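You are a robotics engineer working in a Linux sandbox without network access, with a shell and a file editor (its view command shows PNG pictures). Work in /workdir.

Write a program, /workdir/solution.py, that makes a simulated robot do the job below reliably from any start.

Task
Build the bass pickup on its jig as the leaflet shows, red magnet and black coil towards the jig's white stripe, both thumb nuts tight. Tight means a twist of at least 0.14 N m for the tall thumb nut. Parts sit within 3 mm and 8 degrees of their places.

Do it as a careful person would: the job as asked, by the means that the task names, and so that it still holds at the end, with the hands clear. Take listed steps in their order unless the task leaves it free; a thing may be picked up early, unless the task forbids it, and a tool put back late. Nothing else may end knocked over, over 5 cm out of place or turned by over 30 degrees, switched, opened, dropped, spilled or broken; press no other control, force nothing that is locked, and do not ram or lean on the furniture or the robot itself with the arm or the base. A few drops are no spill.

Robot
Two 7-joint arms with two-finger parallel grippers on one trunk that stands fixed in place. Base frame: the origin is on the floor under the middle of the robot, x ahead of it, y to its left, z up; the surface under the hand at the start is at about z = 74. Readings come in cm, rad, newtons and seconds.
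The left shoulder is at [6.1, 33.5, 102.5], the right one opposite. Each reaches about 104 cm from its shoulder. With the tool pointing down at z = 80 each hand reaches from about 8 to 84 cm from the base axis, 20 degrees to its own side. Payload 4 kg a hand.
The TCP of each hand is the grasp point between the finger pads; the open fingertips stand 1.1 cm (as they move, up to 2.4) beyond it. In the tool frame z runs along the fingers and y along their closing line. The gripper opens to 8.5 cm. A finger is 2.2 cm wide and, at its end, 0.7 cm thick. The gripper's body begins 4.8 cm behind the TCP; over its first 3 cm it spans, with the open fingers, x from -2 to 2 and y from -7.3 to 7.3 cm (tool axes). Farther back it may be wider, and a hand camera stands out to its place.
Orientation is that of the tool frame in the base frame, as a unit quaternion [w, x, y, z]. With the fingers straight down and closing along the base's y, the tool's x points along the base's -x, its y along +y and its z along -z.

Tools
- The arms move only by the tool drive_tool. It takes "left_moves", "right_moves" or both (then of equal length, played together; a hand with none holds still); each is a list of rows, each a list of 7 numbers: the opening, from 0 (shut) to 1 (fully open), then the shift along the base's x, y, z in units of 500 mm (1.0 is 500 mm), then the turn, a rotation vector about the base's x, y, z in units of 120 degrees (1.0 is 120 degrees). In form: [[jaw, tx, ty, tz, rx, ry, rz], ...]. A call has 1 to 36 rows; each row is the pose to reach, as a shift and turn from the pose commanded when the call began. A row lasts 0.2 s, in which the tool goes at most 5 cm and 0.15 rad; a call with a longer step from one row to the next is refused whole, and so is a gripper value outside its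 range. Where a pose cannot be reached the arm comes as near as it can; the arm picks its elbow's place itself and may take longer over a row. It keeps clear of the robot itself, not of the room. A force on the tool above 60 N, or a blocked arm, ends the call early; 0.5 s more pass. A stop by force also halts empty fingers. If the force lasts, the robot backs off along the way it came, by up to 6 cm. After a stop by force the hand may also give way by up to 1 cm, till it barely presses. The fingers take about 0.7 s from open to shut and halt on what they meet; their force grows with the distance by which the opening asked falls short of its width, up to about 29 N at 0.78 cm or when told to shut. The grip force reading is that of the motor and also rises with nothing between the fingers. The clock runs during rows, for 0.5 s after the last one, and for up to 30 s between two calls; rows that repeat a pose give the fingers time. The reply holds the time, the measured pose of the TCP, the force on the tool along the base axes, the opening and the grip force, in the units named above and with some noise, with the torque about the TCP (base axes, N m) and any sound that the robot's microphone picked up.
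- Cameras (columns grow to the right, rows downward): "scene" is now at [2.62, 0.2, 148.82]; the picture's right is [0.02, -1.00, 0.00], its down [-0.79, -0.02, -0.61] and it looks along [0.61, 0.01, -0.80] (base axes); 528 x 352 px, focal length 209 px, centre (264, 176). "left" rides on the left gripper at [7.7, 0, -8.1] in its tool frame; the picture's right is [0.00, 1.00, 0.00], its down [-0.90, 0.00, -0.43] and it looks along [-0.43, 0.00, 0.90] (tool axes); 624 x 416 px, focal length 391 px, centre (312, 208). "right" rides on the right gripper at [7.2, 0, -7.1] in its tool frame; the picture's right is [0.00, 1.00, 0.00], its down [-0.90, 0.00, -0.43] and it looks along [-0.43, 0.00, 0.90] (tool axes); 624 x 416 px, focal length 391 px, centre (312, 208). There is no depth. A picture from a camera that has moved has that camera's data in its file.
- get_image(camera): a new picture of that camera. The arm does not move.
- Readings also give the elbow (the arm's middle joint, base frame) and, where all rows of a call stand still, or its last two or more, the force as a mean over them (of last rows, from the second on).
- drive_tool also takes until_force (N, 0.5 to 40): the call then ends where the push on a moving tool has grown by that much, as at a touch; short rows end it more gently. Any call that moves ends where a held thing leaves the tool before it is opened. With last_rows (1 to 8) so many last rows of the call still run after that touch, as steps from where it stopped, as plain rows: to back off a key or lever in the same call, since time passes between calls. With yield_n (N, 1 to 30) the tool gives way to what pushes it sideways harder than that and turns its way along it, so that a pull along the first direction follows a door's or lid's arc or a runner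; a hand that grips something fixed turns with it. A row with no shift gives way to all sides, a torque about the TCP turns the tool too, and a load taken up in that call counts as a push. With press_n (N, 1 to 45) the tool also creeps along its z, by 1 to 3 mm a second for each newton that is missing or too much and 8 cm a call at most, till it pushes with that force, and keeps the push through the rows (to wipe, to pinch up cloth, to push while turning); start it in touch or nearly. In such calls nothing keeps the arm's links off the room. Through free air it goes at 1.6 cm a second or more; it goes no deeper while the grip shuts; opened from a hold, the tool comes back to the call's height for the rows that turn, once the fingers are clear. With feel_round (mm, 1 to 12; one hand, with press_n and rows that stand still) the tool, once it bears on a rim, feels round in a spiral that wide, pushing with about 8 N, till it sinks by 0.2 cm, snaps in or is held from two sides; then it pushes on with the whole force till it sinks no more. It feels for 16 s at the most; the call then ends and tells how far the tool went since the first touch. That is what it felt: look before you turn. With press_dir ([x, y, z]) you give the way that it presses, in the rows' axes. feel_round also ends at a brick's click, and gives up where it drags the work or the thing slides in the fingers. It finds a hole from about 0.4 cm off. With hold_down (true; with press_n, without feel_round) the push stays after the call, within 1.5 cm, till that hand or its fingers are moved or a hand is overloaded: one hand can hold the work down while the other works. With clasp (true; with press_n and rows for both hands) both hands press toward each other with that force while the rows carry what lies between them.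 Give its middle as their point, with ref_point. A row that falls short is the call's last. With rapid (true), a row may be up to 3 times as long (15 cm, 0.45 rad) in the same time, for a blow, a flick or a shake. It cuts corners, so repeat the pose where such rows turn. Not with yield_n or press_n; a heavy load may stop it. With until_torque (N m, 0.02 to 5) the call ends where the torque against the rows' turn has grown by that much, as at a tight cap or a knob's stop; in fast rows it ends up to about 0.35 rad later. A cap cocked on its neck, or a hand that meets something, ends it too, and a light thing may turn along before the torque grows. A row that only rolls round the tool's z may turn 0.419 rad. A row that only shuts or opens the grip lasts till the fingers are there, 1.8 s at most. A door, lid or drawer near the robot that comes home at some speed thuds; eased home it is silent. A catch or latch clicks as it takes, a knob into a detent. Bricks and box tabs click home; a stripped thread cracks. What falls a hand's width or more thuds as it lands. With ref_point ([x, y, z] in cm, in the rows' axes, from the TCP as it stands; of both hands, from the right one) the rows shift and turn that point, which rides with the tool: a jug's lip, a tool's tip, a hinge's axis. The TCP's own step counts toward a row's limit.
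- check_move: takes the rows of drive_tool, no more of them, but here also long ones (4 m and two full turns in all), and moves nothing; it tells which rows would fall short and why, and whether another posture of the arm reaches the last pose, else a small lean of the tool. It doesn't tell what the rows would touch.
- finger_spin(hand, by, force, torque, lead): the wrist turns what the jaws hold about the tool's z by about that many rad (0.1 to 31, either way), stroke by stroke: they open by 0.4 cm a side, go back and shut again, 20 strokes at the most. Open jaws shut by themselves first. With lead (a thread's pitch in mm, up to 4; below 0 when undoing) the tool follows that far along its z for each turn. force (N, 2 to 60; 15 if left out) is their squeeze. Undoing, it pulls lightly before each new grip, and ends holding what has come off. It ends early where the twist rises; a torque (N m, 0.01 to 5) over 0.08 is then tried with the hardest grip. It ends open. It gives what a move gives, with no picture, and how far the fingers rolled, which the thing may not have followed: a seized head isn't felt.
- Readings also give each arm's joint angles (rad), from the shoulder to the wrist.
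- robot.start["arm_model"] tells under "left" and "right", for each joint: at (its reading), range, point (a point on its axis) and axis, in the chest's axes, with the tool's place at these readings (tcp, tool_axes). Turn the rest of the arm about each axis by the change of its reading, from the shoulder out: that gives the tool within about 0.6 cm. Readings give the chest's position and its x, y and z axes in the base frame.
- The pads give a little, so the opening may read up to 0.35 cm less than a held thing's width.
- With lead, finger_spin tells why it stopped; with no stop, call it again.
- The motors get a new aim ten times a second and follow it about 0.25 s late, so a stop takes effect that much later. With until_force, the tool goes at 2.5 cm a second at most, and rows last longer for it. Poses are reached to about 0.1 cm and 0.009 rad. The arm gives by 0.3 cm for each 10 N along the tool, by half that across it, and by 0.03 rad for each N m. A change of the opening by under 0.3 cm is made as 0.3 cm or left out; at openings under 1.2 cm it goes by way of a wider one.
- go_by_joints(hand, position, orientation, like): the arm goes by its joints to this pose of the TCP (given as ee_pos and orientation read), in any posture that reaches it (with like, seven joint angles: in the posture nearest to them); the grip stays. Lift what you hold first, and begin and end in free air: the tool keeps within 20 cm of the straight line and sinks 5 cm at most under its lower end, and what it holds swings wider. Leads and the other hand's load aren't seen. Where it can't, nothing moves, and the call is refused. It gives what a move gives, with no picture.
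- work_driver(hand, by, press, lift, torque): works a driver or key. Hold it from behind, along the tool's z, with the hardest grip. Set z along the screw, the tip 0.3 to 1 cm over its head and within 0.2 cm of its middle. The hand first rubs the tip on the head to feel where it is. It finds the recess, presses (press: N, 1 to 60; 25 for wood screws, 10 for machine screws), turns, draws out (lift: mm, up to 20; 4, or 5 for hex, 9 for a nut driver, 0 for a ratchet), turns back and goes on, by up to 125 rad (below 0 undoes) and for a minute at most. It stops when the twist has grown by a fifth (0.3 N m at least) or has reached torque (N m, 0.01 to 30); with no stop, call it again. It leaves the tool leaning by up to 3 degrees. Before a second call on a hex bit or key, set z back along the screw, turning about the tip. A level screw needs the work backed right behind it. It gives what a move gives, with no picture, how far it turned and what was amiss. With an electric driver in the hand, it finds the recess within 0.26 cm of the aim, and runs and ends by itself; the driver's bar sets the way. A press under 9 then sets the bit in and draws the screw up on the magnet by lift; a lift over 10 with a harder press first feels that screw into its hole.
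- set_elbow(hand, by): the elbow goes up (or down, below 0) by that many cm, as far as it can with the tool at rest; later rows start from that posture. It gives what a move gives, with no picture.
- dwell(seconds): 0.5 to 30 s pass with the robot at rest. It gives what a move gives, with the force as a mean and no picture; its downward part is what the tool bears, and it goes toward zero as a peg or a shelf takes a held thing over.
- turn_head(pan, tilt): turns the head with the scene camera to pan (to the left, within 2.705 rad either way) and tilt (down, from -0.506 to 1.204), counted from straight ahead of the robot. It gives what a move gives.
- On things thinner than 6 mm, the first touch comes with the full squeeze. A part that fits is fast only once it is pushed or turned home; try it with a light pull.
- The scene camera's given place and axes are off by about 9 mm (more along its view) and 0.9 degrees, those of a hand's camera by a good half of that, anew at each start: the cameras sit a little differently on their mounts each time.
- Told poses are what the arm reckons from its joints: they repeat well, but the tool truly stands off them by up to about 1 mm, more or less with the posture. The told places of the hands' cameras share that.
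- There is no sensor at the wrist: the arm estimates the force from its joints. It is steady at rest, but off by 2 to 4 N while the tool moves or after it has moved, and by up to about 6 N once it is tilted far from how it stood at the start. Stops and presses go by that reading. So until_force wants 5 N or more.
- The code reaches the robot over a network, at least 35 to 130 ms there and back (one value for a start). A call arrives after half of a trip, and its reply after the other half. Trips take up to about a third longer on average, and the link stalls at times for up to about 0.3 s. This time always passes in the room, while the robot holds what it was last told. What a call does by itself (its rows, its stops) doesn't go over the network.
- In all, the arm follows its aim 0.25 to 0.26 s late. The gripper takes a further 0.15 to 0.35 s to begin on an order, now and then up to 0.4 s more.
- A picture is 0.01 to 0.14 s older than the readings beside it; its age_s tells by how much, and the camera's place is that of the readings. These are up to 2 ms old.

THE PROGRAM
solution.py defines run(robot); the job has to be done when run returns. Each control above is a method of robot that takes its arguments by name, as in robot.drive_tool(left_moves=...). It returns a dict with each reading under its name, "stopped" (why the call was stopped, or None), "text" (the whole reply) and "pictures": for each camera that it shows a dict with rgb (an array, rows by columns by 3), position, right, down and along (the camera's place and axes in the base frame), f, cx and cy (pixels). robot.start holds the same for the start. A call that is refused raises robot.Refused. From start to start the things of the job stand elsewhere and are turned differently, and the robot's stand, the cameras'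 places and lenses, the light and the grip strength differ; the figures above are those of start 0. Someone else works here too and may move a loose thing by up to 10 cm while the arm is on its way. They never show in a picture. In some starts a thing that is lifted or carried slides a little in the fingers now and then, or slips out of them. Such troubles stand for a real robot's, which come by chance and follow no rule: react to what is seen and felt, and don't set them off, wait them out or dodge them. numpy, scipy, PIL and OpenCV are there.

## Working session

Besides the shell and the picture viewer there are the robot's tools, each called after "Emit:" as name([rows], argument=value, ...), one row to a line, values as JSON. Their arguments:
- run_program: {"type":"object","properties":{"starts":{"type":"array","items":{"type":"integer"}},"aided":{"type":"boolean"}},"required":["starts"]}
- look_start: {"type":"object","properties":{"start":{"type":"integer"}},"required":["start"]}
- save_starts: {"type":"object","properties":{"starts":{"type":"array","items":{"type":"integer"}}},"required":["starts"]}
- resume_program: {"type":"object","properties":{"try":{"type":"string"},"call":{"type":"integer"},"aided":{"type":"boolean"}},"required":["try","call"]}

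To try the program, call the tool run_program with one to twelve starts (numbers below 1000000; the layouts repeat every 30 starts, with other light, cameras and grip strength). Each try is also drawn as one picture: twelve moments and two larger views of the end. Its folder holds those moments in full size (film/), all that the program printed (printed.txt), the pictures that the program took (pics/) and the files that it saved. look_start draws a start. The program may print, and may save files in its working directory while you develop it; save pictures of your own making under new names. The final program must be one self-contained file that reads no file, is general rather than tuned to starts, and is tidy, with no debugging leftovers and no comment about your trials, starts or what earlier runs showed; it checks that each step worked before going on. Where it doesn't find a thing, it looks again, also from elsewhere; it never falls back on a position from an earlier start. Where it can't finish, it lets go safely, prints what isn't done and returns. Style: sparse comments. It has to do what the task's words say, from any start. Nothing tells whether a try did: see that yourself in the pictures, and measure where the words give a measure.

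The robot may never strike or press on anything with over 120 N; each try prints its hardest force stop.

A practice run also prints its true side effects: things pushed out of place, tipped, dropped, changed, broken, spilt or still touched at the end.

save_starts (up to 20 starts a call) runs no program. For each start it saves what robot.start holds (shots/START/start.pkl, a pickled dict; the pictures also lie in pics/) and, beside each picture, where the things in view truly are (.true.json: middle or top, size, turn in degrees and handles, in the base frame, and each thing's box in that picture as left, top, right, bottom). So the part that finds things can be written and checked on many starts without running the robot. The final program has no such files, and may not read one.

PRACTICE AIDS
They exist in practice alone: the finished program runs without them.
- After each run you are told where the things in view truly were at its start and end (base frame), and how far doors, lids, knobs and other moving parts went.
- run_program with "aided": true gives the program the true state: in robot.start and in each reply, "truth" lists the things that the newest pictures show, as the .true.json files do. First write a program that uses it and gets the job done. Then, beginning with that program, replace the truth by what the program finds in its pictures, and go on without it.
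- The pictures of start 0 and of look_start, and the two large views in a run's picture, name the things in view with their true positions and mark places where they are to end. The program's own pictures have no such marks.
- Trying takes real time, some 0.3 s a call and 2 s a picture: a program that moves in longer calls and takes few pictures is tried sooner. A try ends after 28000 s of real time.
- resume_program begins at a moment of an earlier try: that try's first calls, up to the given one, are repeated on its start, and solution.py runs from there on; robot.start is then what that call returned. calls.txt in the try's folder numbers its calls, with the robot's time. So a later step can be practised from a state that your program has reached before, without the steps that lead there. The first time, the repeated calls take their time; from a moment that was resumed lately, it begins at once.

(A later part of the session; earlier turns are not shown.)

```bash
cd /workdir; cat dev/p4_hand.py dev/p5_kinds.py
```

```text
# ---------------------------------------------------------------- arms

class Trouble(Exception):
    """A step did not work out."""


LENS = np.array([7.7, 0, -8.05])
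HOME_TURN = np.diag([-1.0, 1.0, -1.0])


def upright(position, yaw, lean=0.0):
    """A tool pose with the fingers down and the camera looking along yaw; lean tips the fingers that way."""
    return pose(position, turn(yaw * Z) @ turn(-lean * Y) @ HOME_TURN)


def between(a, b, shift=3.5, angle=0.13, way=None):
    """Poses from a (left out) to b. way is the turn about the vertical that is to be part of it."""
    if way is None:
        way = 0.0
    rest = turn_of(b[:3, :3] @ (turn(way * Z) @ a[:3, :3]).T)
    line = b[:3, 3] - a[:3, 3]
    count = int(max(1, np.ceil(np.linalg.norm(line) / shift), np.ceil((abs(way) + np.linalg.norm(rest)) / angle)))
    own = (turn(way * Z) @ a[:3, :3]).T @ rest
    return [pose(a[:3, 3] + s * line, turn(s * way * Z) @ a[:3, :3] @ turn(s * own))
            for s in np.arange(1, count + 1) / count]


class Arm:
    """The kinematics of one arm."""

    def __init__(self, model, chest):
        self.rest = np.array(model["at"])
        self.limits = np.array(model["range"])
        self.points = apply(chest, model["point"])
        self.axes = unit(np.array(model["axis"]) @ chest[:3, :3].T)
        tool = Rotation.from_matrix(np.array(model["tool_axes"]).T).as_matrix()
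        self.tool = chest @ pose(model["tcp"], tool)
        self.shoulder, self.wrist = self.points[1], apply(inv(self.tool), self.points[5])
        self.span = np.linalg.norm(np.diff(self.points[[1, 3, 5]], axis=0), axis=1).sum()

    def forward(self, q):
        """The tool's pose, its Jacobian and a point on each joint."""
        r, p = np.eye(3), np.zeros(3)
        points, axes = np.empty((7, 3)), np.empty((7, 3))
        for i in range(7):
            points[i], axes[i] = r @ self.points[i] + p, r @ self.axes[i]
            r = r @ turn(self.axes[i] * (q[i] - self.rest[i]))
            p = points[i] - r @ self.points[i]
        t = pose(p, r) @ self.tool
        return t, np.vstack([np.cross(axes, t[:3, 3] - points).T / 30, axes.T]), points

    def reach(self, target, q, free=slice(None), rounds=25):
        q = np.array(q, float)
        for _ in range(rounds):
            t, jacobian, _ = self.forward(q)
            error = np.r_[(target[:3, 3] - t[:3, 3]) / 30, cv2.Rodrigues(target[:3, :3] @ t[:3, :3].T)[0].ravel()]
            if np.abs(error).max() < 2e-3:
                return q
            j = jacobian[:, free]
            step = j.T @ np.linalg.solve(j @ j.T + 1e-3 * np.eye(6), error)
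            q[free] += step * min(1, 0.7 / np.abs(step).max())
        return None

    def margin(self, q):
        """How far the joints are from their stops and from a stretched elbow or wrist."""
        return min((q - self.limits[:, 0]).min(), (self.limits[:, 1] - q).min(), abs(q[5]) - 0.1, q[3] - 0.15)

    def posture(self, target):
        """Joint angles for a tool pose with the elbow high, and their cost; None if out of reach."""
        if np.linalg.norm(apply(target, self.wrist) - self.shoulder) > self.span:
            return None
        q = self.rest.copy()
        q[[1, 2, 3, 4, 5]] = 0.7, 0, 1.4, 0, 1.0
        arm, aim = self.forward(q)[0][:3, 3] - self.points[0], target[:3, 3] - self.points[0]
        q[0] += self.axes[0, 2] * wrap(np.arctan2(aim[1], aim[0]) - np.arctan2(arm[1], arm[0]))
        t, jacobian, _ = self.forward(q)
        own = t[:3, :3].T @ target[:3, :3]
        q[6] += np.sign(jacobian[3:, 6] @ t[:3, 2]) * np.arctan2(own[1, 0] - own[0, 1], own[0, 0] + own[1, 1])
        best = None
        for swivel in (0, 0.5, -0.5, 1.0, -1.0):
            if best is not None and best[1] <= 0.5 * swivel ** 2:
                break
            q[2] = swivel
            found = self.reach(target, q, [0, 1, 3, 4, 5, 6])
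            if found is None:
                if swivel == 0 and np.linalg.norm(aim) > 70:
                    break
                continue
            if swivel == 0:
                q = found.copy()
            if found[5] < 0:
                found[[4, 5, 6]] = found[4] + np.pi, -found[5], found[6] + np.pi
            found = wrap(found)
            margin = self.margin(found)
            cost = 0.5 * swivel ** 2 + 12 * max(0, 0.45 - margin) ** 2
            if margin > 0.1 and found[1] > -0.3 and abs(found[4]) < 2.3 and (best is None or cost < best[1]):
                best = found, cost
        return best

    def follow(self, q, path):
        """The joint angles along a path, as far as it can be followed."""
        postures = []
        for t in path:
            q = self.reach(t, q, rounds=8)
            if q is None or self.margin(q) < 0.02:
                break
            postures.append(q)
        return postures


class Hand:
    def __init__(self, robot, side):
        self.robot, self.side = robot, side
        self.sign = 1 if side == "left" else -1
        start = robot.start
        self.arm = Arm(start["arm_model"][side], pose(start["chest position"], np.array(start["chest axes"]).T))
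        self.reading = {}
        self.note(start)
        self.told_turn = self.tool[:3, :3].T @ self.camera_turn(start["pictures"][side])
        self.nominal = pose(LENS, self.told_turn)
        self.mount = self.nominal.copy()
        self.jaw, self.load = 1.0, None
        self.grey = np.full(3, 150.0)

    @staticmethod
    def camera_turn(picture):
        return Rotation.from_matrix(np.column_stack([picture[k] for k in ("right", "down", "along")])).as_matrix()

    def note(self, reply):
        self.reading.update({k[len(self.side) + 1:]: v for k, v in reply.items() if k.startswith(self.side + "_")})
        w, x, y, z = self.reading["orientation"]
        self.tool = pose(self.reading["ee_pos"], Rotation.from_quat([x, y, z, w]).as_matrix())
        self.joints, self.gap = np.array(self.reading["joint angles"]), self.reading["finger_gap"]
        self.stopped, self.text = reply.get("stopped"), reply.get("text", "")

    def drive(self, path, gap=None, rest=0, **options):
        """Follows the poses and stays at the last for some rows. False if the move was cut short."""
        if gap is not None:
            self.jaw = float(np.clip(gap / FULL_GAP, 0, 1))
        origin, path = self.tool, list(path) + [path[-1]] * rest
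        while path:
            steps = []
            while path and len(steps) < 36 and np.linalg.norm(difference(path[0], origin)[3:]) < 2.9:
                last = path.pop(0)
                steps.append(difference(last, origin))
            rows = [[self.jaw, *(s[:3] / 50).tolist(), *(s[3:] / np.radians(120)).tolist()] for s in steps]
            self.note(self.robot.drive_tool(**{self.side + "_moves": rows}, **options))
            if self.stopped:
                return False
            origin = last
        return True

    def move(self, target, gap=None, rest=2, shift=3.5, **options):
        return self.drive(between(self.tool, target, shift), gap, rest, **options)

    def grip(self, gap):
        self.drive([self.tool], gap)

    def near(self, target, shift=0.4, angle=0.04):
        error = difference(target, self.tool)
        return np.linalg.norm(error[:3]) < shift and np.linalg.norm(error[3:]) < angle

    def swing(self, target, joints):
        x, y, z, w = Rotation.from_matrix(target[:3, :3]).as_quat().tolist()
        try:
            self.note(self.robot.go_by_joints(hand=self.side, position=target[:3, 3].tolist(),
                                              orientation=[w, x, y, z], like=joints.tolist()))
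        except self.robot.Refused as refusal:
            raise Trouble(f"the {self.side} arm cannot change its posture: {refusal}") from None

    def route(self, target, free):
        """The lowest free path up, across and down, and the joints at its end; None if there is none to follow."""
        quaternion = Rotation.from_matrix(target[:3, :3] @ self.tool[:3, :3].T).as_quat()
        way = wrap(2 * np.arctan2(quaternion[2], quaternion[3]))
        for angle in (way, way - np.sign(way) * 2 * np.pi):
            for lift in (None, 0, 1.5, 3, 5, 8, 12):
                height = 0 if lift is None else max(self.tool[2, 3], target[2, 3]) + lift
                up, over = (shifted(t, max(0, height - t[2, 3]) * Z) for t in (self.tool, target))
                if not all(free(t) for t in [up] + between(up, over, 1.8, 0.15, angle)):
                    continue
                rise = between(self.tool, up, 2.5) if up[2, 3] > self.tool[2, 3] + 0.1 else []
                sink = between(over, target, 2.0) if over[2, 3] > target[2, 3] + 0.1 else []
                path = rise + between(up, over, 3.5 if self.load is None else 1.5, way=angle) + sink
                postures = self.arm.follow(self.joints, path)
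                if len(postures) == len(path):
                    return path, postures[-1]
                break
        return None

    def travel(self, target, free, gap=None):
        """Takes the tool to a pose through the poses that count as free. A lost load ends the move."""
        goal = self.arm.posture(target)
        if goal is None:
            raise Trouble(f"the {self.side} arm cannot reach {target[:3, 3].round()}")
        route = self.route(target, free)
        if route is not None and np.abs(route[1] - goal[0]).max() < 1.0:
            self.carry(route[0], gap)
            if self.near(target):
                return
        log("via clearing", self.side, self.load is not None, route is not None and np.abs(route[1] - goal[0]).max(), self.stopped, difference(target, self.tool))
        middle = (self.tool[:3, 3] + target[:3, 3]) / 2
        clearing = np.array([np.clip(middle[0], 42, 52), np.clip(middle[1] * self.sign, -5, 25) * self.sign, TABLE + 19])
        for leg in (pose(clearing, self.tool[:3, :3]), pose(clearing, target[:3, :3]), target):
            route = self.route(leg, free)
            posture = self.arm.posture(leg)
            if leg is not target and self.near(pose(clearing, self.tool[:3, :3]), 3) and posture is not None:
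                if route is None or np.abs(route[1] - posture[0]).max() > 0.5:
                    self.swing(leg, posture[0])
                    continue
            if route is None:
                raise Trouble(f"the {self.side} arm finds no way to {target[:3, 3].round()}")
            self.carry(route[0], gap)
        if not self.near(target, 0.6, 0.06):
            raise Trouble(f"the {self.side} arm fell short of {target[:3, 3].round()}")

    def holding(self):
        return self.load is not None and self.gap > self.load.width - 0.45

    def carry(self, path, gap=None, **options):
        self.drive(path, gap, rest=2, **options)
        if self.load is not None and not self.holding():
            log("slip", self.stopped, self.gap, self.tool[:3, 3])
            raise Trouble(f"the {self.load.thing.kind.name} slipped out of the fingers")

    def look(self):
        picture = self.robot.get_image(camera=self.side)["pictures"][self.side]
        tool = pose(self.tool[:3, 3], self.camera_turn(picture) @ self.told_turn.T)
        return View(self, picture, tool, self.gap)

    def aimed(self, point, distance, yaw, slant):
        """The tool pose from which the camera sees a point in mid-picture, looking along yaw and slant off plumb."""
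        lean = slant - np.arccos(self.nominal[2, 2])
        camera = upright((0, 0, 0), yaw, lean) @ self.nominal
        return upright(point - distance * camera[:3, 2] - camera[:3, 3], yaw, lean)


# ---------------------------------------------------------------- how the parts lie and are held

class Hold:
    """A tool pose in the frame of a lie."""

    def __init__(self, width, level, low, along, lean, yaw, cost):
        self.width, self.lean, self.cost = width, lean, cost
        tool = upright((0, 0, 0), 0, lean)
        pad = apply(tool, [(x, 0, tip(width) - z) for x in np.linspace(-1.1, 1.1, 23) for z in np.linspace(0, 3.7, 38)])
        rise = low - pad[:, 2].min()
        touching = pad[np.argsort(np.abs(pad[:, 2] + rise - level))[:12]]
        self.tool = flat(along, 0, rise, yaw) @ shifted(tool, -touching[:, 0].mean() * X)


def holds(width, level, lows, alongs, leans=(0, 10, -10, 20, -20, 30, -30), yaws=(0,)):
    """Holds that press at the height level, with the fingertips down to one of the lows; the first are preferred."""
    found = []
    for (rank, low), along, lean, yaw in itertools.product(enumerate(lows), alongs, leans, yaws):
        cost = 0.6 * rank + 0.25 * abs(abs(along) - abs(alongs[0])) + 0.05 * abs(abs(lean) - abs(leans[0]))
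        found.append(Hold(width, level, low, along, np.radians(lean), yaw, cost))
    return sorted(found, key=lambda hold: hold.cost)


class Lie:
    """A way in which a part rests, in a level frame on its support. rest is the upright part's pose in it."""

    def __init__(self, shape, spins, top, holds=(), turning_holds=(), rest=np.eye(4), rolls=False, other_holds=()):
        self.shape = Shape().add(shape, rest)
        self.twins = [flat(0, 0, 0, 2 * np.pi * k / spins) for k in range(spins)]
        self.holds, self.turning_holds, self.other_holds = list(holds), list(turning_holds), list(other_holds)
        self.top, self.rest, self.rolls = top, rest, rolls
        self.outline, tangents = self.shape.edges(1000 * Z)
        self.radius = np.linalg.norm(self.outline[:, :2], axis=1).max()
        seen = ~self.shape.hides(self.outline, 1000 * Z) & (np.abs(tangents[:, 2]) < 0.7)
        seen &= np.abs(self.outline[:, 2] - top) < 0.7
        self.plan, self.plan_normals = self.outline[seen], np.arctan2(tangents[seen, 0], -tangents[seen, 1])
        across = np.arange(-9, 9.1, 0.15 if self.radius < 4 else 0.4)
        grid = np.stack(np.meshgrid(across, across, [top - 0.1]), -1).reshape(-1, 3)
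        depth = -self.shape.distance(grid)
        self.face = grid[depth > 0.6 * min(depth.max(), 0.4)] + 0.1 * Z
        self.sole = self.face * (1, 1, 0)
        self.sole[:, 2] = -Shape().add(self.shape, np.diag([1, 1, -1, 1])).heights(self.face, -top)
        self.middle = np.average(self.face, 0, top - self.sole[:, 2] + 0.01)


class Kind:
    """entry is the height over its seat at which a part first meets the work; drop, from how high it may be let go.

    colour tests the brightness, redness and yellowness of its face against those of the table.
    """

    def __init__(self, name, colour, lies, count=1, entry=0.0, drop=0.0, falls_home=0.0):
        self.name, self.colour, self.lies, self.upright = name, colour, lies, lies[0]
        self.count, self.entry, self.drop, self.falls_home = count, entry, drop, falls_home


class Thing:
    def __init__(self, kind, lie, t, score=1.0):
        self.kind, self.lie, self.pose, self.score = kind, lie, t, score
        self.seat = None

    @property
    def position(self):
        return self.pose[:3, 3]

    @property
    def outline(self):
        return apply(self.pose, self.lie.outline)


class Seat:
    """The place of one part in the work."""

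    def __init__(self, kind, base, t):
        self.kind, self.base, self.pose = kind, base, t
        self.thing, self.tries = None, 0

    @property
    def position(self):
        return self.pose[:3, 3]

    def fill(self, thing, t):
        self.thing, thing.seat = thing, self
        thing.lie, thing.pose = self.kind.upright, flat(*t[:2, 3], self.position[2], yaw_of(t))

    def goals(self):
        ways = 8 if self.kind is NUT else 2
        return [(0.0, self.pose @ flat(0, 0, 0, 2 * np.pi * k / ways)) for k in range(ways)]


def wooden(light, red, yellow):
    return (red > 0.06) & (red < 0.34) & (yellow > 0.1) & (yellow < 0.5)


def covered(light, red, yellow):
    rough = cv2.morphologyEx(np.log(light + 0.1), cv2.MORPH_GRADIENT, np.ones((5, 5))) > 0.22
    return rough | (np.abs(light - 0.84) > 0.49) | (np.abs(red) > 0.12) | (np.abs(yellow) > 0.13)


def brassy(light, red, yellow):
    return (yellow > 0.38) & (red < 0.5) & (yellow > 1.6 * red)


def neutral(red, yellow):
    return (np.abs(red) < 0.16) & (np.abs(yellow) < 0.16)


def dark(light, red, yellow):
    return neutral(red, yellow) & (light < 1.3)


ALONG = (0, 1.2, -1.2, 2.4, -2.4)
MAGNET_LIES = [Lie(make_magnet(), 2, 1.0, holds(1.08, 0.8, (0.4, 0.2, 0.55), ALONG)),
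               Lie(make_magnet(), 2, 1.08, holds(1.0, 0.8, (0.3, 0.55), ALONG),
                   holds(7.4, 0.6, (0.12,), (0,), (-50, -54), (-np.pi / 2,)), pose((0, 0.5, 0.54), turn(np.pi / 2 * X)))]
COIL_LIES = [Lie(make_coil(), 2, 1.4, holds(2.15, 1.1, (0.5, 0.8), ALONG))]
POLE_LIES = [Lie(make_pole(), 24, 2.4, holds(0.94, 2.1, (1.5,), (0,), (0, 10, -10, 20, -20))),
             Lie(make_pole(), 2, 0.6, holds(0.94, 0.47, (0.12,), (0, 0.6, -0.6)),
                 holds(0.94, 0.47, (0.1,), (0.55,), (-48, -52)), pose((-1.2, 0, 0.47), turn(np.pi / 2 * Y)), True)]
NUT_LIES = [Lie(make_nut(), 24, 4.58, holds(1.96, 4.1, (3.5,), (0,), (0,))),
            Lie(make_nut(), 1, 0.9, holds(1.96, 1.05, (0.25, 0.6), (1.7, 2.3), yaws=(0, np.pi)),
                holds(1.96, 1.05, (0.2,), (1.7,), (-44, -50, -38)), pose((-2.3, 0, 0.455), turn(1.422 * Y)), True)]

JIG = Kind("jig", lambda light, red, yellow: red > 0.12, [Lie(make_jig(), 1, 0.0)])
BOARDS = (make_pole_board(), make_cover_board())
PLATE = Kind("base plate", lambda light, red, yellow: brassy(light, red, yellow) | (light > 1.4),
             [Lie(make_plate(), 2, 0.15, holds(2.68, 2.0, (0.6, 1.3), (POST, -POST)))], entry=STUD_HEIGHT, drop=0.3, falls_home=0.6)
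RED = Kind("red magnet", lambda light, red, yellow: (red > 0.47) & (yellow < 0.25), MAGNET_LIES, entry=0.3, drop=0.45)
BLUE = Kind("blue magnet", lambda light, red, yellow: (red < -0.12) & (yellow < -0.2), MAGNET_LIES, entry=0.3, drop=0.45)
BLACK = Kind("black coil", dark, COIL_LIES, entry=POST_HEIGHT - COIL_SEAT, drop=1.3, falls_home=1.2)
CREAM = Kind("cream coil", lambda light, red, yellow: (light > 1.3) & (yellow < 0.35), COIL_LIES, entry=BLACK.entry, drop=1.3, falls_home=1.2)
POLE = Kind("pole piece", lambda light, red, yellow: neutral(red, yellow) & (light > 0.85), POLE_LIES, 8, 1.4, 0.7, 0.8)
COVER = Kind("cover", dark, [Lie(make_cover(), 2, 3.28, holds(5.0, 2.4, (1.2, 2.0), ALONG))], entry=2.4, drop=0.3, falls_home=0.55)
NUT = Kind("thumb nut", brassy, NUT_LIES, 2, STUD_HEIGHT - THREAD_START, 0.2, 0.3)
PARTS = (PLATE, COVER, BLACK, CREAM, RED, BLUE, NUT, POLE)

# Each part in the leaflet's order, the thing that takes it, and its place on the jig.
LEAFLET = [(PLATE, JIG, (0, 0, 0)),
           (RED, PLATE, (0, -ROW, PLATE_THICKNESS)), (BLUE, PLATE, (0, ROW, PLATE_THICKNESS)),
           (BLACK, PLATE, (0, -ROW, COIL_SEAT)), (CREAM, PLATE, (0, ROW, COIL_SEAT)),
           *((POLE, coil, ((k - 1.5) * PITCH, y, COIL_SEAT)) for coil, y in ((CREAM, ROW), (BLACK, -ROW)) for k in range(4)),
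           (COVER, JIG, (0, 0, PLATE_THICKNESS)),
           (NUT, JIG, (-STUD, 0, THREAD_START)), (NUT, JIG, (STUD, 0, THREAD_START))]
```

```bash
cd /workdir; cat dev/p6_find.py; cat dev/harness.py
```

```text
# ---------------------------------------------------------------- finding things

SCALE = 7.0


class Chart:
    """A view redrawn as seen from straight above on a level plane, with its edges by direction."""

    def __init__(self, view, z, middle=None, reach=30.0):
        corners = view.on_plane(np.array([(0, 0), (0, 1), (1, 0), (1, 1)]) * view.size, z)[:, :2]
        middle = view.on_plane(view.centre, z)[:2] if middle is None else middle[:2]
        self.low = np.maximum(corners.min(0), middle - reach)
        size = np.maximum((np.minimum(corners.max(0), middle + reach) - self.low) * SCALE, 2).astype(int)
        self.view, self.z = view, z
        points = self.point(np.stack(np.meshgrid(np.arange(size[0]), np.arange(size[1])), -1))
        shrink = view.f / (view.camera[2, 3] - z) / SCALE
        image = view.redraw(points, 0.4 * shrink)
        self.tones = view.tones(image)
        light = cv2.GaussianBlur(image[..., :3].max(2), (0, 0), 2)[..., None] + 40
        gx, gy = (cv2.Scharr(image[..., :3], -1, *d) / (32 * light) for d in ((1, 0), (0, 1)))
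        edges = np.dstack([(gx * gx - gy * gy).sum(2), (2 * gx * gy).sum(2)])
        strength = np.sqrt(np.linalg.norm(edges, axis=2, keepdims=True)) + 1e-6
        valid = cv2.erode(image[..., 3], np.ones((3, 3), np.uint8))[..., None] > 250
        edges = (valid * edges / (strength ** 2 + 0.045 ** 2)).astype(np.float32)
        self.edges = np.moveaxis(valid * (edges - cv2.GaussianBlur(edges, (0, 0), 3.5)), 2, 0)

    def point(self, cells):
        xy = self.low + cells / SCALE
        return np.concatenate([xy, np.full_like(xy[..., :1], self.z)], -1)


class Ground:
    """All views redrawn on one level grid."""
    CELL = 0.25

    def __init__(self, views, z):
        self.points = np.stack(np.meshgrid(np.arange(32, 100, self.CELL), np.arange(-70, 60, self.CELL), [z]), -1)[:, :, 0]
        images = [view.redraw(self.points, 1.0) for view in views]
        self.tones = [view.tones(image) for view, image in zip(views, images)]
        self.sight = np.array([cv2.erode(image[..., 3], np.ones((5, 5))) > 250 for image in images])

    def patches(self, test, share, allowed=True):
        """(middle, length, width, yaw) of the wide patches that pass a test in this share of the views."""
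        passed = (np.array([test(*tones) for tones in self.tones]) & self.sight).sum(0)
        mask = ((passed > share * self.sight.sum(0)) & allowed).astype(np.uint8)
        mask = ndimage.binary_fill_holes(cv2.morphologyEx(mask, cv2.MORPH_CLOSE, np.ones((4, 4), np.uint8)))
        mask = cv2.morphologyEx(mask.astype(np.uint8), cv2.MORPH_OPEN, cv2.getStructuringElement(cv2.MORPH_ELLIPSE, (15, 15)))
        boxes = map(cv2.minAreaRect, cv2.findContours(mask, cv2.RETR_EXTERNAL, cv2.CHAIN_APPROX_NONE)[0])
        return [(self.points[0, 0, :2] + np.array(middle) * self.CELL, *np.array(size) * self.CELL, np.radians(degrees))
                for middle, size, degrees in boxes]


def scan(charts, lie, count, least, colour=None, yaws=None):
    """For each chart the best (score, chart, point, yaw) at which the outline of a lie fits its edges."""
    if yaws is None:
        period = 2 * np.pi / len(lie.twins)
        yaws = period * spread(period, min(0.36 / lie.radius, 0.26))
    size = np.max([chart.edges.shape[1:] for chart in charts], axis=0)
    size = [fft.next_fast_len(int(max(n, 2 * lie.radius * SCALE) + 8), True) for n in size]
    spectra = fft.rfft2(np.array([np.pad(chart.edges, [(0, 0), *((0, a - b) for a, b in zip(size, chart.edges.shape[1:]))])
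                                  for chart in charts]))
    best = np.full((len(charts), *size), -1, np.float32)
    turned = np.zeros_like(best)
    for yaw in yaws:
        cells = -(lie.plan @ turn(yaw * Z).T)[:, :2] * SCALE
        pattern = np.zeros((2, *size), np.float32)
        for corner, (k, wave) in itertools.product(itertools.product((0, 1), repeat=2), enumerate((np.cos, np.sin))):
            cell = np.floor(cells).astype(int) + corner
            share = np.prod(1 - np.abs(cells - cell), axis=1) / len(cells)
            np.add.at(pattern[k], (cell[:, 1], cell[:, 0]), share * wave(2 * (lie.plan_normals + yaw)))
        pattern = fft.rfft2(pattern)
        for spectrum, top, way in zip(spectra, best, turned):
            score = fft.irfft2(spectrum[0] * pattern[0] + spectrum[1] * pattern[1], size)
            way[score > top] = yaw
            np.maximum(top, score, out=top)
    found = []
    for chart, top, way in zip(charts, best, turned):
        if colour is not None:
            share = cv2.GaussianBlur(colour(*chart.tones).astype(np.float32), (0, 0), SCALE * min(0.15 * lie.radius, 0.3))
            top = top[:share.shape[0], :share.shape[1]] * (share > 0.4)
        rows, columns = np.nonzero((top == cv2.dilate(top, np.ones((11, 11), np.uint8))) & (top > least))
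        for k in np.argsort(-top[rows, columns])[:count]:
            r, c = rows[k], columns[k]
            found.append((top[r, c], chart, chart.point(np.array([c, r], float)), way[r, c]))
    return sorted(found, key=lambda item: -item[0])


def colour_share(thing, views, screen=None):
    """How much of a thing's face has the colour of its kind."""
    face, shares = apply(thing.pose, thing.lie.face), []
    for view in views:
        seen = view.shows(face)
        if screen is not None:
            seen &= ~screen.hides(face, view.camera[:3, 3], 0.03)
        if seen.mean() > 0.25:
            u, v = view.pixels(face[seen]).round().astype(int).T
            shares.append(thing.kind.colour(*view.tones(view.rgb[v, u].astype(float))).mean())
    return np.mean(shares) if shares else 0.0


def turned_doubt(rotation, shifts, turns):
    """The covariance of a pose from standard deviations along the axes of a rotation."""
    axes = np.kron(np.eye(2), rotation[:3, :3])
    return axes @ np.diag(np.square([*shifts, *turns])) @ axes.T


def calibrate(hand, views, jig):
    """Finds how the camera sits on the hand from several views of the jig, and returns the jig's pose."""
    lie = JIG.upright
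    for first in (True, False):
        fits = []
        for view in views:
            start = jig
            if first:
                found = scan([Chart(view, jig[2, 3], jig[:3, 3], 14)], lie, 1, 0.1, yaws=yaw_of(jig) + np.array([-0.025, 0, 0.025]))
                if not found:
                    continue
                start = flat(*found[0][2], found[0][3])
            result = fit(lie.shape, start, [view], (0.5, 0.5, 0.8, 0.03, 0.03, 0.03), COARSE if first else FINE)
            if result.score > 0.25:
                fits.append((view, inv(view.camera) @ result.pose, np.linalg.inv(np.linalg.cholesky(
                    result.covariance + np.diag(np.square([0.02] * 3 + [0.001] * 3))))))
        if len(fits) < 3:
            raise Trouble(f"the {hand.side} camera saw too little of the jig")

        def errors(x):
            mount, t = nudged(hand.nominal, x[:6]), flat(*x[6:])
            return np.concatenate([weight @ difference(view.tool @ mount @ seen, t) for view, seen, weight in fits]
                                  + [x[:3] / 0.6, x[3:6] / 0.01, [(x[8] - TABLE - JIG_HEIGHT) / 0.06]])

        x = optimize.least_squares(errors, np.r_[np.zeros(6), jig[:3, 3], yaw_of(jig)], loss="soft_l1", f_scale=2).x
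        hand.mount, jig = nudged(hand.nominal, x[:6]), flat(*x[6:])
    return jig


import pickle, os, time, json
np.set_printoptions(precision=2, suppress=True, linewidth=200)
DEV = dict(calls=0, n=0, truth={}, t0=time.time(), file=None)
_print = print


def print(*a, **k):
    if DEV['file'] is None: DEV['file'] = open('log.txt', 'w')
    _print(*a, file=DEV['file'], flush=True)
    if not k.get('hide'): _print('c%d' % DEV['calls'], *a, flush=True)


def overlay(view, items, scale=2):
    im = cv2.resize(view.rgb, None, fx=scale, fy=scale, interpolation=cv2.INTER_CUBIC)
    for item in items:
        p, uv, n, _ = edge_samples(view, item[0], item[1], item[2] if len(item) > 2 else None)
        if len(p) == 0: continue
        off, bel, best = match_edges(view, uv, n, 1.0)
        for u, b in zip(uv, best):
            cv2.circle(im, tuple(int(round(((x + 0.5) * scale - 0.5) * 16)) for x in u), 16, (0, 255, 0) if b > 0.3 else (255, 0, 255), -1, cv2.LINE_AA, 4)
    return im


def pack(v): return dict(side=v.hand.side, png=cv2.imencode('.png', v.rgb)[1], tool=v.tool, gap=v.gap, told=v.hand.told_turn)


def log(*words, views=(), items=(), quiet=False, truth=None, state=None, survey=None):
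    if quiet or DEV.get('mute'): return
    def f(w):
        if isinstance(w, (float, np.floating)): return '%.2f' % w
        if isinstance(w, (list, tuple)): return '[' + ' '.join(f(x) for x in w) + ']'
        if isinstance(w, np.ndarray) and w.size == 6: return '[%.2f %.2f %.2f|%.3f %.3f %.3f]' % tuple(w)
        return str(w)
    tag = ''
    if truth is not None:
        tag += ' T' + f([(t['centre'], t['yaw'], t['tilt']) for t in DEV['truth'] if truth.kind.name.split()[-1] in t['name'] and truth.kind.name.split()[0] in t['name'] and 'board' not in t['name'] and np.linalg.norm(np.array(t['centre'][:2]) - truth.position[:2]) < (1.2 if truth.kind is POLE else 4)])
    for v in views:
        DEV['n'] += 1; tag += ' <o%03d=c%d>' % (DEV['n'], getattr(v, 'call', 0))
        cv2.imwrite('o%03d.jpg' % DEV['n'], overlay(v, items)[:, :, ::-1], [cv2.IMWRITE_JPEG_QUALITY, 85])
    print('c%d' % DEV['calls'], *map(f, words), tag, hide=True)
    if state is not None: save_state(state)
    if survey is not None:
        job, vs = survey
        pickle.dump(dict(views=[pack(v) for v in vs], mounts={h.side: h.mount for h in job.hands}, jig=job.room.jig.pose), open('survey2.pkl', 'wb'))
        save_state(job)


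_look = Hand.look
def look(self):
    v = _look(self); v.call = DEV['calls']
    os.makedirs('views', exist_ok=True)
    d = pack(v); d.update(mount=self.mount, grey=self.grey, truth=DEV['truth'], f=v.f, centre=v.centre)
    pickle.dump(d, open('views/%d.pkl' % v.call, 'wb'))
    return v
Hand.look = look


def instrument(robot):
    for name in ('drive_tool', 'get_image', 'go_by_joints', 'finger_spin', 'dwell', 'check_move', 'set_elbow', 'turn_head'):
        def wrap_call(fn, name):
            def call(**k):
                DEV['calls'] += 1
                r = fn(**k)
                if name == 'get_image': DEV['truth'] = r.get('truth', [])
                if 'sound' in r.get('text', '') or 'microphone' in r.get('text', ''): log('SOUND', [l for l in r['text'].split('\n') if 'sound' in l or 'microphone' in l])
                return r
            return call
        setattr(robot, name, wrap_call(getattr(robot, name), name))


def save_state(job):
    room = job.room
    def th(t): return dict(kind=PARTS.index(t.kind), lie=t.kind.lies.index(t.lie), pose=t.pose, seat=job.seats.index(t.seat) if t.seat else None, score=t.score)
    st = dict(calls=DEV['calls'], table=room.table, boards=room.boards.solids, furn=room.furniture.solids, jig=room.jig.pose,
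              things=[th(t) for t in room.things], out=[h.side for h in job.out],
              hands=[dict({k: getattr(h, k) for k in ('reading', 'told_turn', 'nominal', 'mount', 'jaw', 'grey')}, arm=h.arm.__dict__) for h in job.hands])
    os.makedirs('states', exist_ok=True)
    pickle.dump(st, open('states/%d.pkl' % DEV['calls'], 'wb'))


def load_state(robot, path):
    st = pickle.load(open(path, 'rb'))
    job = Job.__new__(Job); job.robot = robot; room = job.room = Room()
    job.seats, job.tight, job.doubts, job.last_seen = [], set(), [], {}
    DEV['calls'] = st['calls']
    room.table = st['table']; room.boards.solids = st['boards']; room.furniture.solids = st['furn']
    room.jig = Thing(JIG, JIG.upright, st['jig'])
    seats = {JIG: Seat(JIG, None, room.jig.pose)}; seats[JIG].fill(room.jig, room.jig.pose)
    for kind, base, place in LEAFLET:
        seats[kind] = Seat(kind, seats[base], room.jig.pose @ pose(place)); job.seats.append(seats[kind])
    for t in st['things']:
        k = PARTS[t['kind']]; x = Thing(k, k.lies[t['lie']], t['pose'], t['score']); room.things.append(x)
        if t['seat'] is not None: job.seats[t['seat']].fill(x, t['pose'])
    job.hands = []
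    for side, d in zip(SIDES, st['hands']):
        h = Hand.__new__(Hand); h.robot = robot; h.side = side; h.sign = 1 if side == 'left' else -1
        h.__dict__.update({k: v for k, v in d.items() if k != 'arm'})
        h.arm = Arm.__new__(Arm); h.arm.__dict__.update(d['arm']); h.note({}); h.load = None
        job.hands.append(h)
    job.left, job.right = job.hands
    job.out = [h for h in job.hands if h.side in st['out']]
    job.planner = Planner(room, job.hands)
    return job


def load_view(job, path):
    d = pickle.load(open(path, 'rb')); h = job.hands[SIDES.index(d['side'])]
    v = View(h, dict(rgb=cv2.imdecode(d['png'], 1), f=d['f'], cx=d['centre'][0] + .5, cy=d['centre'][1] + .5), d['tool'], d['gap']); v.truth = d['truth']
    return v


_run = run
def run(robot):
    instrument(robot)
    _run(robot)
    print('real time %d s, cpu %d s' % (time.time() - DEV['t0'], time.process_time()))
```

```bash
cd /workdir; cat dev/p7_plan.py
```

```text
# ---------------------------------------------------------------- what is on the table

class Room:
    """What is known of the table and of everything on it."""

    def __init__(self):
        self.table = TABLE
        self.boards, self.furniture = Shape(), Shape()
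        self.jig = None
        self.things, self.phantoms = [], []

    def loose(self, kind=None):
        return [thing for thing in self.things if thing.seat is None and kind in (None, thing.kind)]

    def missing(self, kind):
        return kind.count - sum(thing.kind is kind for thing in self.things)

    def forget(self, thing):
        if thing in self.things:
            self.things.remove(thing)
        if thing.seat is not None:
            thing.seat.thing = None

    def solids(self, without=(), loose=True, furniture=True):
        s = self.furniture.grown(0) if furniture else Shape()
        for thing in self.things + [self.jig] * (self.jig is not None):
            if thing not in without and (loose or thing.seat is not None):
                s.add(thing.lie.shape, thing.pose, edges=False)
        return s

    def support(self, points):
        """The heights of the table, boards and work under points."""
        return np.maximum(self.boards.heights(points, self.table), self.solids(furniture=False, loose=False).heights(points, 0))

    def settled(self, lie, t):
        """The pose in which a thing would come to rest at this place."""
        level = flat(*t[:2, 3], 0, yaw_of(t))
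        ground = self.support(apply(level, lie.sole))
        under = ground - lie.sole[:, 2] + lie.sole[:, 2].min()
        if np.ptp(ground) < 0.05 or len(lie.twins) > 2:
            return shifted(level, under.max() * Z)
        rolling = (0, 0) if lie.rolls else (-0.6, 0.6)
        z, a, b = optimize.linprog([1, *lie.middle[:2]], -np.column_stack([np.ones(len(under)), lie.sole[:, :2]]), -under,
                                   bounds=[(None, None), (-0.6, 0.6), rolling]).x
        return level @ pose(z * Z, frame((-a, -b, 1), X))

    def refine(self, thing, views, sigmas=MEDIUM, instead_of=None):
        """Fits a loose thing to the views, resting on its support if that fits as well as any other pose."""
        lie, screen = thing.lie, self.solids([thing, instead_of])
        views = [view for view in views if view.shows(thing.outline).mean() > 0.35]
        turns = np.array((0.003,) * 3 if len(lie.twins) > 2 else (0.003 if lie.rolls else 0.2, 0.2, 0.1))
        result = fit(lie.shape, thing.pose, views, turned_doubt(thing.pose, (0.5, 0.5, 0.5), turns), sigmas, screen)
        rest = self.settled(lie, result.pose)
        if angle_between(rest[:3, 2], Z) < 0.01:
            doubt = turned_doubt(rest, (0.3, 0.3, 0.02), np.minimum(turns, (0.002, 0.002, 1)))
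        else:
            doubt = turned_doubt(rest, (0.3, 0.3, 0.06), np.minimum(turns, (0.04, 0.04, 1)))
        resting = fit(lie.shape, rest, views, doubt, FINE, screen)
        if resting.score > result.score - (0.08 if lie.rolls else 0.04):
            result = resting
        thing.pose, thing.score = result.pose, result.score * min(1.0, result.seen / 1.2)
        return thing

    def crowded(self, thing):
        """Whether a thing would take up the room of another, or lie sunk in the table."""
        points = np.vstack([thing.outline, apply(thing.pose, thing.lie.face - 0.2 * Z)])
        inside = np.minimum(self.solids([thing]).distance(points), self.boards.distance(points))
        return (np.minimum(inside, points[:, 2] - self.table) < -0.2).mean() > 0.12

    def on_bolt(self, point):
        return np.linalg.norm(np.abs(apply(inv(self.jig.pose), point))[:2] - (BOLT, 0)) < 1.2

    def sight(self, thing, views):
        """In how many of the views a thing would show, counting parts of it."""
        face, screen = apply(thing.pose, thing.lie.face), self.solids([thing])
        return sum((view.shows(face) & ~screen.hides(face, view.camera[:3, 3], 0.03)).mean() for view in views)

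    def candidates(self, kind, views, near=None, reach=30.0):
        """Things of a kind that the views show and that are not known yet, the surest first."""
        found = []
        for lie in kind.lies:
            charts = [Chart(view, self.table + 0.3 + lie.top, near, reach) for view in views]
            tried = []
            for _, chart, point, yaw in scan(charts, lie, 2 + 2 * kind.count, 0.2, kind.colour)[:8 + 8 * kind.count]:
                if any(np.linalg.norm(point - other) < 0.6 and abs(wrap(yaw - way, 2 * np.pi / len(lie.twins))) < 0.3
                       for other, way in tried):
                    continue
                tried.append((point, yaw))
                eye, z = chart.view.camera[:3, 3], self.support(point[None])[0]
                point = eye + (point - eye) * (z + lie.top - eye[2]) / (point[2] - eye[2])
                thing = Thing(kind, lie, self.settled(lie, flat(*point, yaw)))
                if self.solids().distance(point[None] - 0.1 * Z)[0] < -0.05 or self.on_bolt(point):
                    continue
                self.refine(thing, views, COARSE if lie.radius > 3 else MEDIUM)
                if colour_share(thing, views) > 0.3 and not self.crowded(thing):
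                    found.append(thing)
        return sorted(found, key=lambda thing: -thing.score)

    def add_things(self, kind, views, near=None, reach=30.0, leniency=0.0):
        if not views or not self.missing(kind):
            return
        for thing in self.candidates(kind, views, near, reach):
            refuted = sum(other.kind is kind and np.linalg.norm(other.position - thing.position) < 1.0 for other in self.phantoms)
            least = (0.36 if thing.lie.rolls else 0.46) - leniency + 0.12 * refuted
            log("candidate", kind.name, kind.lies.index(thing.lie), thing.score, least, thing.position, quiet=thing.score < least - 0.1 or not self.missing(kind) or self.crowded(thing))
            if self.missing(kind) and thing.score > least and not self.crowded(thing):
                self.things.append(thing)

    def find_boards(self, views):
        for middle, length, width, yaw in Ground(views, self.table + BOARD).patches(wooden, 0.5):
            if length * width > 200:
                fits = [(fit(shape, flat(*middle, self.table, yaw + k * np.pi / 2), views,
                             (0.5, 0.5, 0.005, 0.0005, 0.0005, 0.05), COARSE), shape) for shape in BOARDS for k in range(4)]
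                best, shape = max(fits, key=lambda pair: pair[0].score)
                log("board", best.pose[:2, 3], np.degrees(yaw_of(best.pose)), np.sort([f.score for f, _ in fits])[-2:])
                if best.score > 0.3:
                    self.boards.add(shape, best.pose, edges=False)

    def find_furniture(self, views):
        """Boxes in whatever else hides the table."""
        ground = Ground(views, self.table)
        known = self.solids().add(self.boards, np.eye(4), edges=False).distance(ground.points.reshape(-1, 3) + 0.4 * Z)
        for middle, length, width, yaw in ground.patches(covered, 0.7, known.reshape(ground.points.shape[:2]) > 1.6):
            if length * width > 20:
                box = Shape().solid(length - 0.6, width - 0.6, 0, 0, 11 if length * width < 90 else 27)
                self.furniture.add(box, flat(*middle, self.table, yaw), edges=False)
                log("furniture", middle, length, width, np.degrees(yaw))

    def clearance(self, tool, gaps, solids):
        """How far the hand stays from the solids, and how far from the table and its boards."""
        beside = below = 2.0
        for gap in gaps:
            skin, room = hand_skin(round(gap, 1))
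            points = apply(tool, skin)
            beside = min(beside, (solids.distance(points) - room).min())
            below = min(below, (np.minimum(points[:, 2] - self.table, self.boards.distance(points)) - room).min())
        return beside, below

    def free_for(self, hand, gap=None, margin=0.6):
        """A test of whether the hand, and what it holds, can pass through a pose."""
        load = hand.load
        solids = self.solids([load.thing] if load else [], furniture=False).add(self.furniture.grown(-1.0), np.eye(4))

        def free(tool):
            if min(self.clearance(tool, [hand.gap if gap is None else gap], solids)) < margin:
                return False
            if load is None:
                return True
            points = apply(tool @ load.pose, load.thing.lie.outline)
            return min(solids.distance(points).min(), self.boards.distance(points).min(),
                       points[:, 2].min() - self.table) >= margin

        return free


# ---------------------------------------------------------------- planning

class Load:
    """A thing in the fingers, with its pose in the tool's frame."""

    def __init__(self, thing, t, width):
        self.thing, self.pose, self.width = thing, t, width
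        self.score = 1.0

    @property
    def tool(self):
        return inv(self.pose)


class Plan:
    """Taking a thing to a goal: to a seat if one is named, else to a bare place, where it then has the given lie."""

    def __init__(self, thing, cost, hand, hold, twin, opening, goal, drop):
        self.thing, self.cost, self.hand, self.hold, self.twin = thing, cost, hand, hold, twin
        self.opening, self.goal, self.drop = opening, goal, drop
        self.seat, self.lie = None, thing.lie

    @property
    def grasp(self):
        return self.thing.pose @ self.twin @ self.hold.tool


def cheapest(options, rate):
    """The best of (least cost, option) pairs. rate gives (further cost, detail), or None for a useless option."""
    best = None
    for least, option in sorted(options, key=lambda pair: pair[0]):
        if best is not None and best[0] <= least + 0.05:
            break
        rated = rate(option)
        if rated is not None and (best is None or least + rated[0] < best[0]):
            best = least + rated[0], option, rated[1]
    return best


def twist(hand, tool):
    """The cost of having the camera anywhere but on the far side of the hand."""
    outward = (tool[:3, 3] - hand.arm.shoulder)[:2]
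    return 0.05 * angle_between(outward, np.cross(tool[:3, 1], -Z)[:2]) ** 2


def workable(hand, tool):
    """The cost of the arm's posture for a pose that it is to come to from above, or None."""
    posture = hand.arm.posture(tool) if tool[2, 2] < -0.5 else None
    return None if posture is None or hand.arm.posture(shifted(tool, 5 * Z)) is None else posture[1]


class Planner:
    def __init__(self, room, hands):
        self.room, self.hands = room, hands

    def best_pick(self, hand, thing, hold, solids):
        def rate(twin):
            tool = thing.pose @ twin @ hold.tool
            strain, best = workable(hand, tool), None
            for side, extra in ((0.9, 0), (0.5, 0.3), (0.3, 0.8)) if strain is not None else ():
                opening = min(hold.width + 2 * side, FULL_GAP)
                beside, below = self.room.clearance(tool, (opening, (opening + hold.width) / 2, hold.width), solids)
                cost = strain + extra + 3 * max(0, 0.5 - beside)
                if beside > 0.05 and below > -0.03 and (best is None or cost < best[0]):
                    best = cost, opening
                if beside > 0.5 and below > -0.03:
                    break
            return best

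        return cheapest([(twist(hand, thing.pose @ twin @ hold.tool), twin) for twin in thing.lie.twins], rate)

    def least_drop(self, tool, width, highest, solids):
        """How far above a pose the fingers have room to let go, or None."""
        def has_room(drop):
            beside, below = self.room.clearance(shifted(tool, drop * Z), (width + RELEASE, width), solids)
            return beside > 0.08 and below > 0.05

        if has_room(0):
            return 0.0
        if not highest or not has_room(highest):
            return None
        drops = np.linspace(0, highest, int(highest * 10) + 1)
        return drops[bisect.bisect_left(drops, True, 1, len(drops) - 1, key=has_room)]

    def best_place(self, hand, hold, goals, highest, solids):
        def rate(goal):
            strain = workable(hand, goal @ hold.tool)
            drop = None if strain is None else self.least_drop(goal @ hold.tool, hold.width, highest, solids)
            return None if drop is None else (strain + drop, drop)

        return cheapest([(cost + twist(hand, goal @ hold.tool), goal) for cost, goal in goals], rate)

    def plan(self, thing, options, goals, highest, loose=True):
        """The best way to take a thing to one of the (cost, pose) goals, or None."""
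        solids = self.room.solids([thing], loose)

        def rate(option):
            hand, hold = option
            pick = self.best_pick(hand, thing, hold, solids)
            place = pick and self.best_place(hand, hold, goals, highest, solids)
            return place and (pick[0] + place[0], (*pick[1:], *place[1:]))

        best = cheapest([(hold.cost + 0.4 * (hand.side == "left"), (hand, hold)) for hand in self.hands for hold in options], rate)
        return best and Plan(thing, best[0], *best[1], *best[2])

    def free_spots(self, thing, avoid=None, count=6):
        """(cost, pose) of bare places within easy reach of the right hand."""
        room = self.room
        solids = room.solids([thing]).add(room.boards, np.eye(4), edges=False)
        grid = np.array(list(itertools.product(np.arange(36, 68, 2.0), np.arange(-58, 16, 2.0), [room.table + 0.4])))
        space = solids.distance(grid, 16.0) - thing.lie.radius
        if avoid is not None:
            space = np.minimum(space, np.linalg.norm(grid - avoid, axis=1) - thing.lie.radius - 4)
        reach = np.linalg.norm((grid - self.hands[1].arm.shoulder)[:, :2], axis=1)
        costs = 0.25 * np.maximum(0, 6 - space) + 0.1 * np.maximum(0, np.abs(reach - 47) - 10)
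        costs += 0.02 * sum(np.linalg.norm(grid - other.position, axis=1) for other in (thing, room.jig))
        chosen = []
        for i in np.argsort(costs):
            if len(chosen) < count and space[i] > 2.0 and reach[i] < 64 and all(np.linalg.norm(grid[i] - grid[k]) > 7 for k in chosen):
                chosen.append(i)
        return [(costs[i], flat(*grid[i, :2], room.table, yaw)) for i in chosen for yaw in np.arange(8) * np.pi / 4]

    def to_seat(self, thing, seat, loose=True):
        plan = self.plan(thing, thing.lie.holds, seat.goals(), thing.kind.drop, loose)
        if plan is not None:
            plan.seat = seat
        return plan

    def upright(self, thing, loose=True):
        """Stands a lying thing up on a bare place."""
        goals = [(cost, spot @ inv(thing.lie.rest)) for cost, spot in self.free_spots(thing)]
        plan = self.plan(thing, thing.lie.turning_holds, goals, 0 if thing.lie.rolls else 0.8, loose)
        if plan is not None:
            plan.lie = thing.kind.upright
        return plan

    def aside(self, thing, avoid, loose=True):
        """Lays a thing on a bare place, turned so that the right hand can go on with it."""
        hold, solids = (thing.lie.turning_holds or thing.lie.holds)[0], self.room.solids([thing])
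        goals = []
        for cost, spot in self.free_spots(thing, avoid):
            onward = self.best_pick(self.hands[1], Thing(thing.kind, thing.lie, spot), hold, solids) if thing.lie.turning_holds else (0,)
            if onward is not None:
                goals.append((cost + onward[0], spot))
        return self.plan(thing, thing.lie.holds + thing.lie.other_holds, goals, 0.3, loose)

    def in_the_way(self, plan):
        """The other loose things that the hand would meet."""
        poses = (plan.grasp, plan.opening), (shifted(plan.goal, plan.drop * Z) @ plan.hold.tool, plan.hold.width + RELEASE)
        return [other for other in self.room.loose() if other is not plan.thing and any(
            self.room.clearance(tool, (gap, plan.hold.width), Shape().add(other.lie.shape, other.pose, edges=False))[0] < 0.1
            for tool, gap in poses)]

    def covering(self, seat):
        """The loose things of other kinds that lie on a seat or in the way down to it."""
        column = Shape()
        for height in np.arange(0, seat.kind.entry + 2):
            column.add(seat.kind.upright.shape, shifted(seat.pose, height * Z), edges=False)
        return [other for other in self.room.loose() if column.distance(other.outline).min() < 0.3
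                and not (other.kind is seat.kind and other.kind.count == 1)]

    def next_move(self, seat):
        """The plan that fills a seat, or else one that prepares for it; None if there is neither."""
        covering = self.covering(seat)
        things = [thing for thing in self.room.loose(seat.kind) if thing in covering or not covering]
        if covering and not things:
            return self.clear(covering, seat.position)
        standing = [thing for thing in things if thing.lie is seat.kind.upright and len(covering) < 2]
        lying = [thing for thing in things if thing.lie is not seat.kind.upright]
        for plans in ((self.to_seat(thing, seat) for thing in standing), (self.upright(thing) for thing in lying)):
            plans = [plan for plan in plans if plan is not None]
            if plans:
                return min(plans, key=lambda plan: plan.cost)
        for thing in things:
            wish = self.to_seat(thing, seat, False) if thing in standing else None
            plan = wish and self.clear(self.in_the_way(wish), thing.position, 0) or self.clear([thing], seat.position)
            if plan is not None:
                return plan
        return None

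    def clear(self, things, avoid, depth=1):
        """A plan that moves one of the things away, or first what hems it in."""
        for thing in things:
            plan = thing.lie.turning_holds and self.upright(thing) or self.aside(thing, avoid)
            if plan:
                return plan
        for thing in things if depth else ():
            wish = self.aside(thing, avoid, False)
            plan = wish and self.clear(self.in_the_way(wish), thing.position, depth - 1)
            if plan:
                return plan
        return None
```

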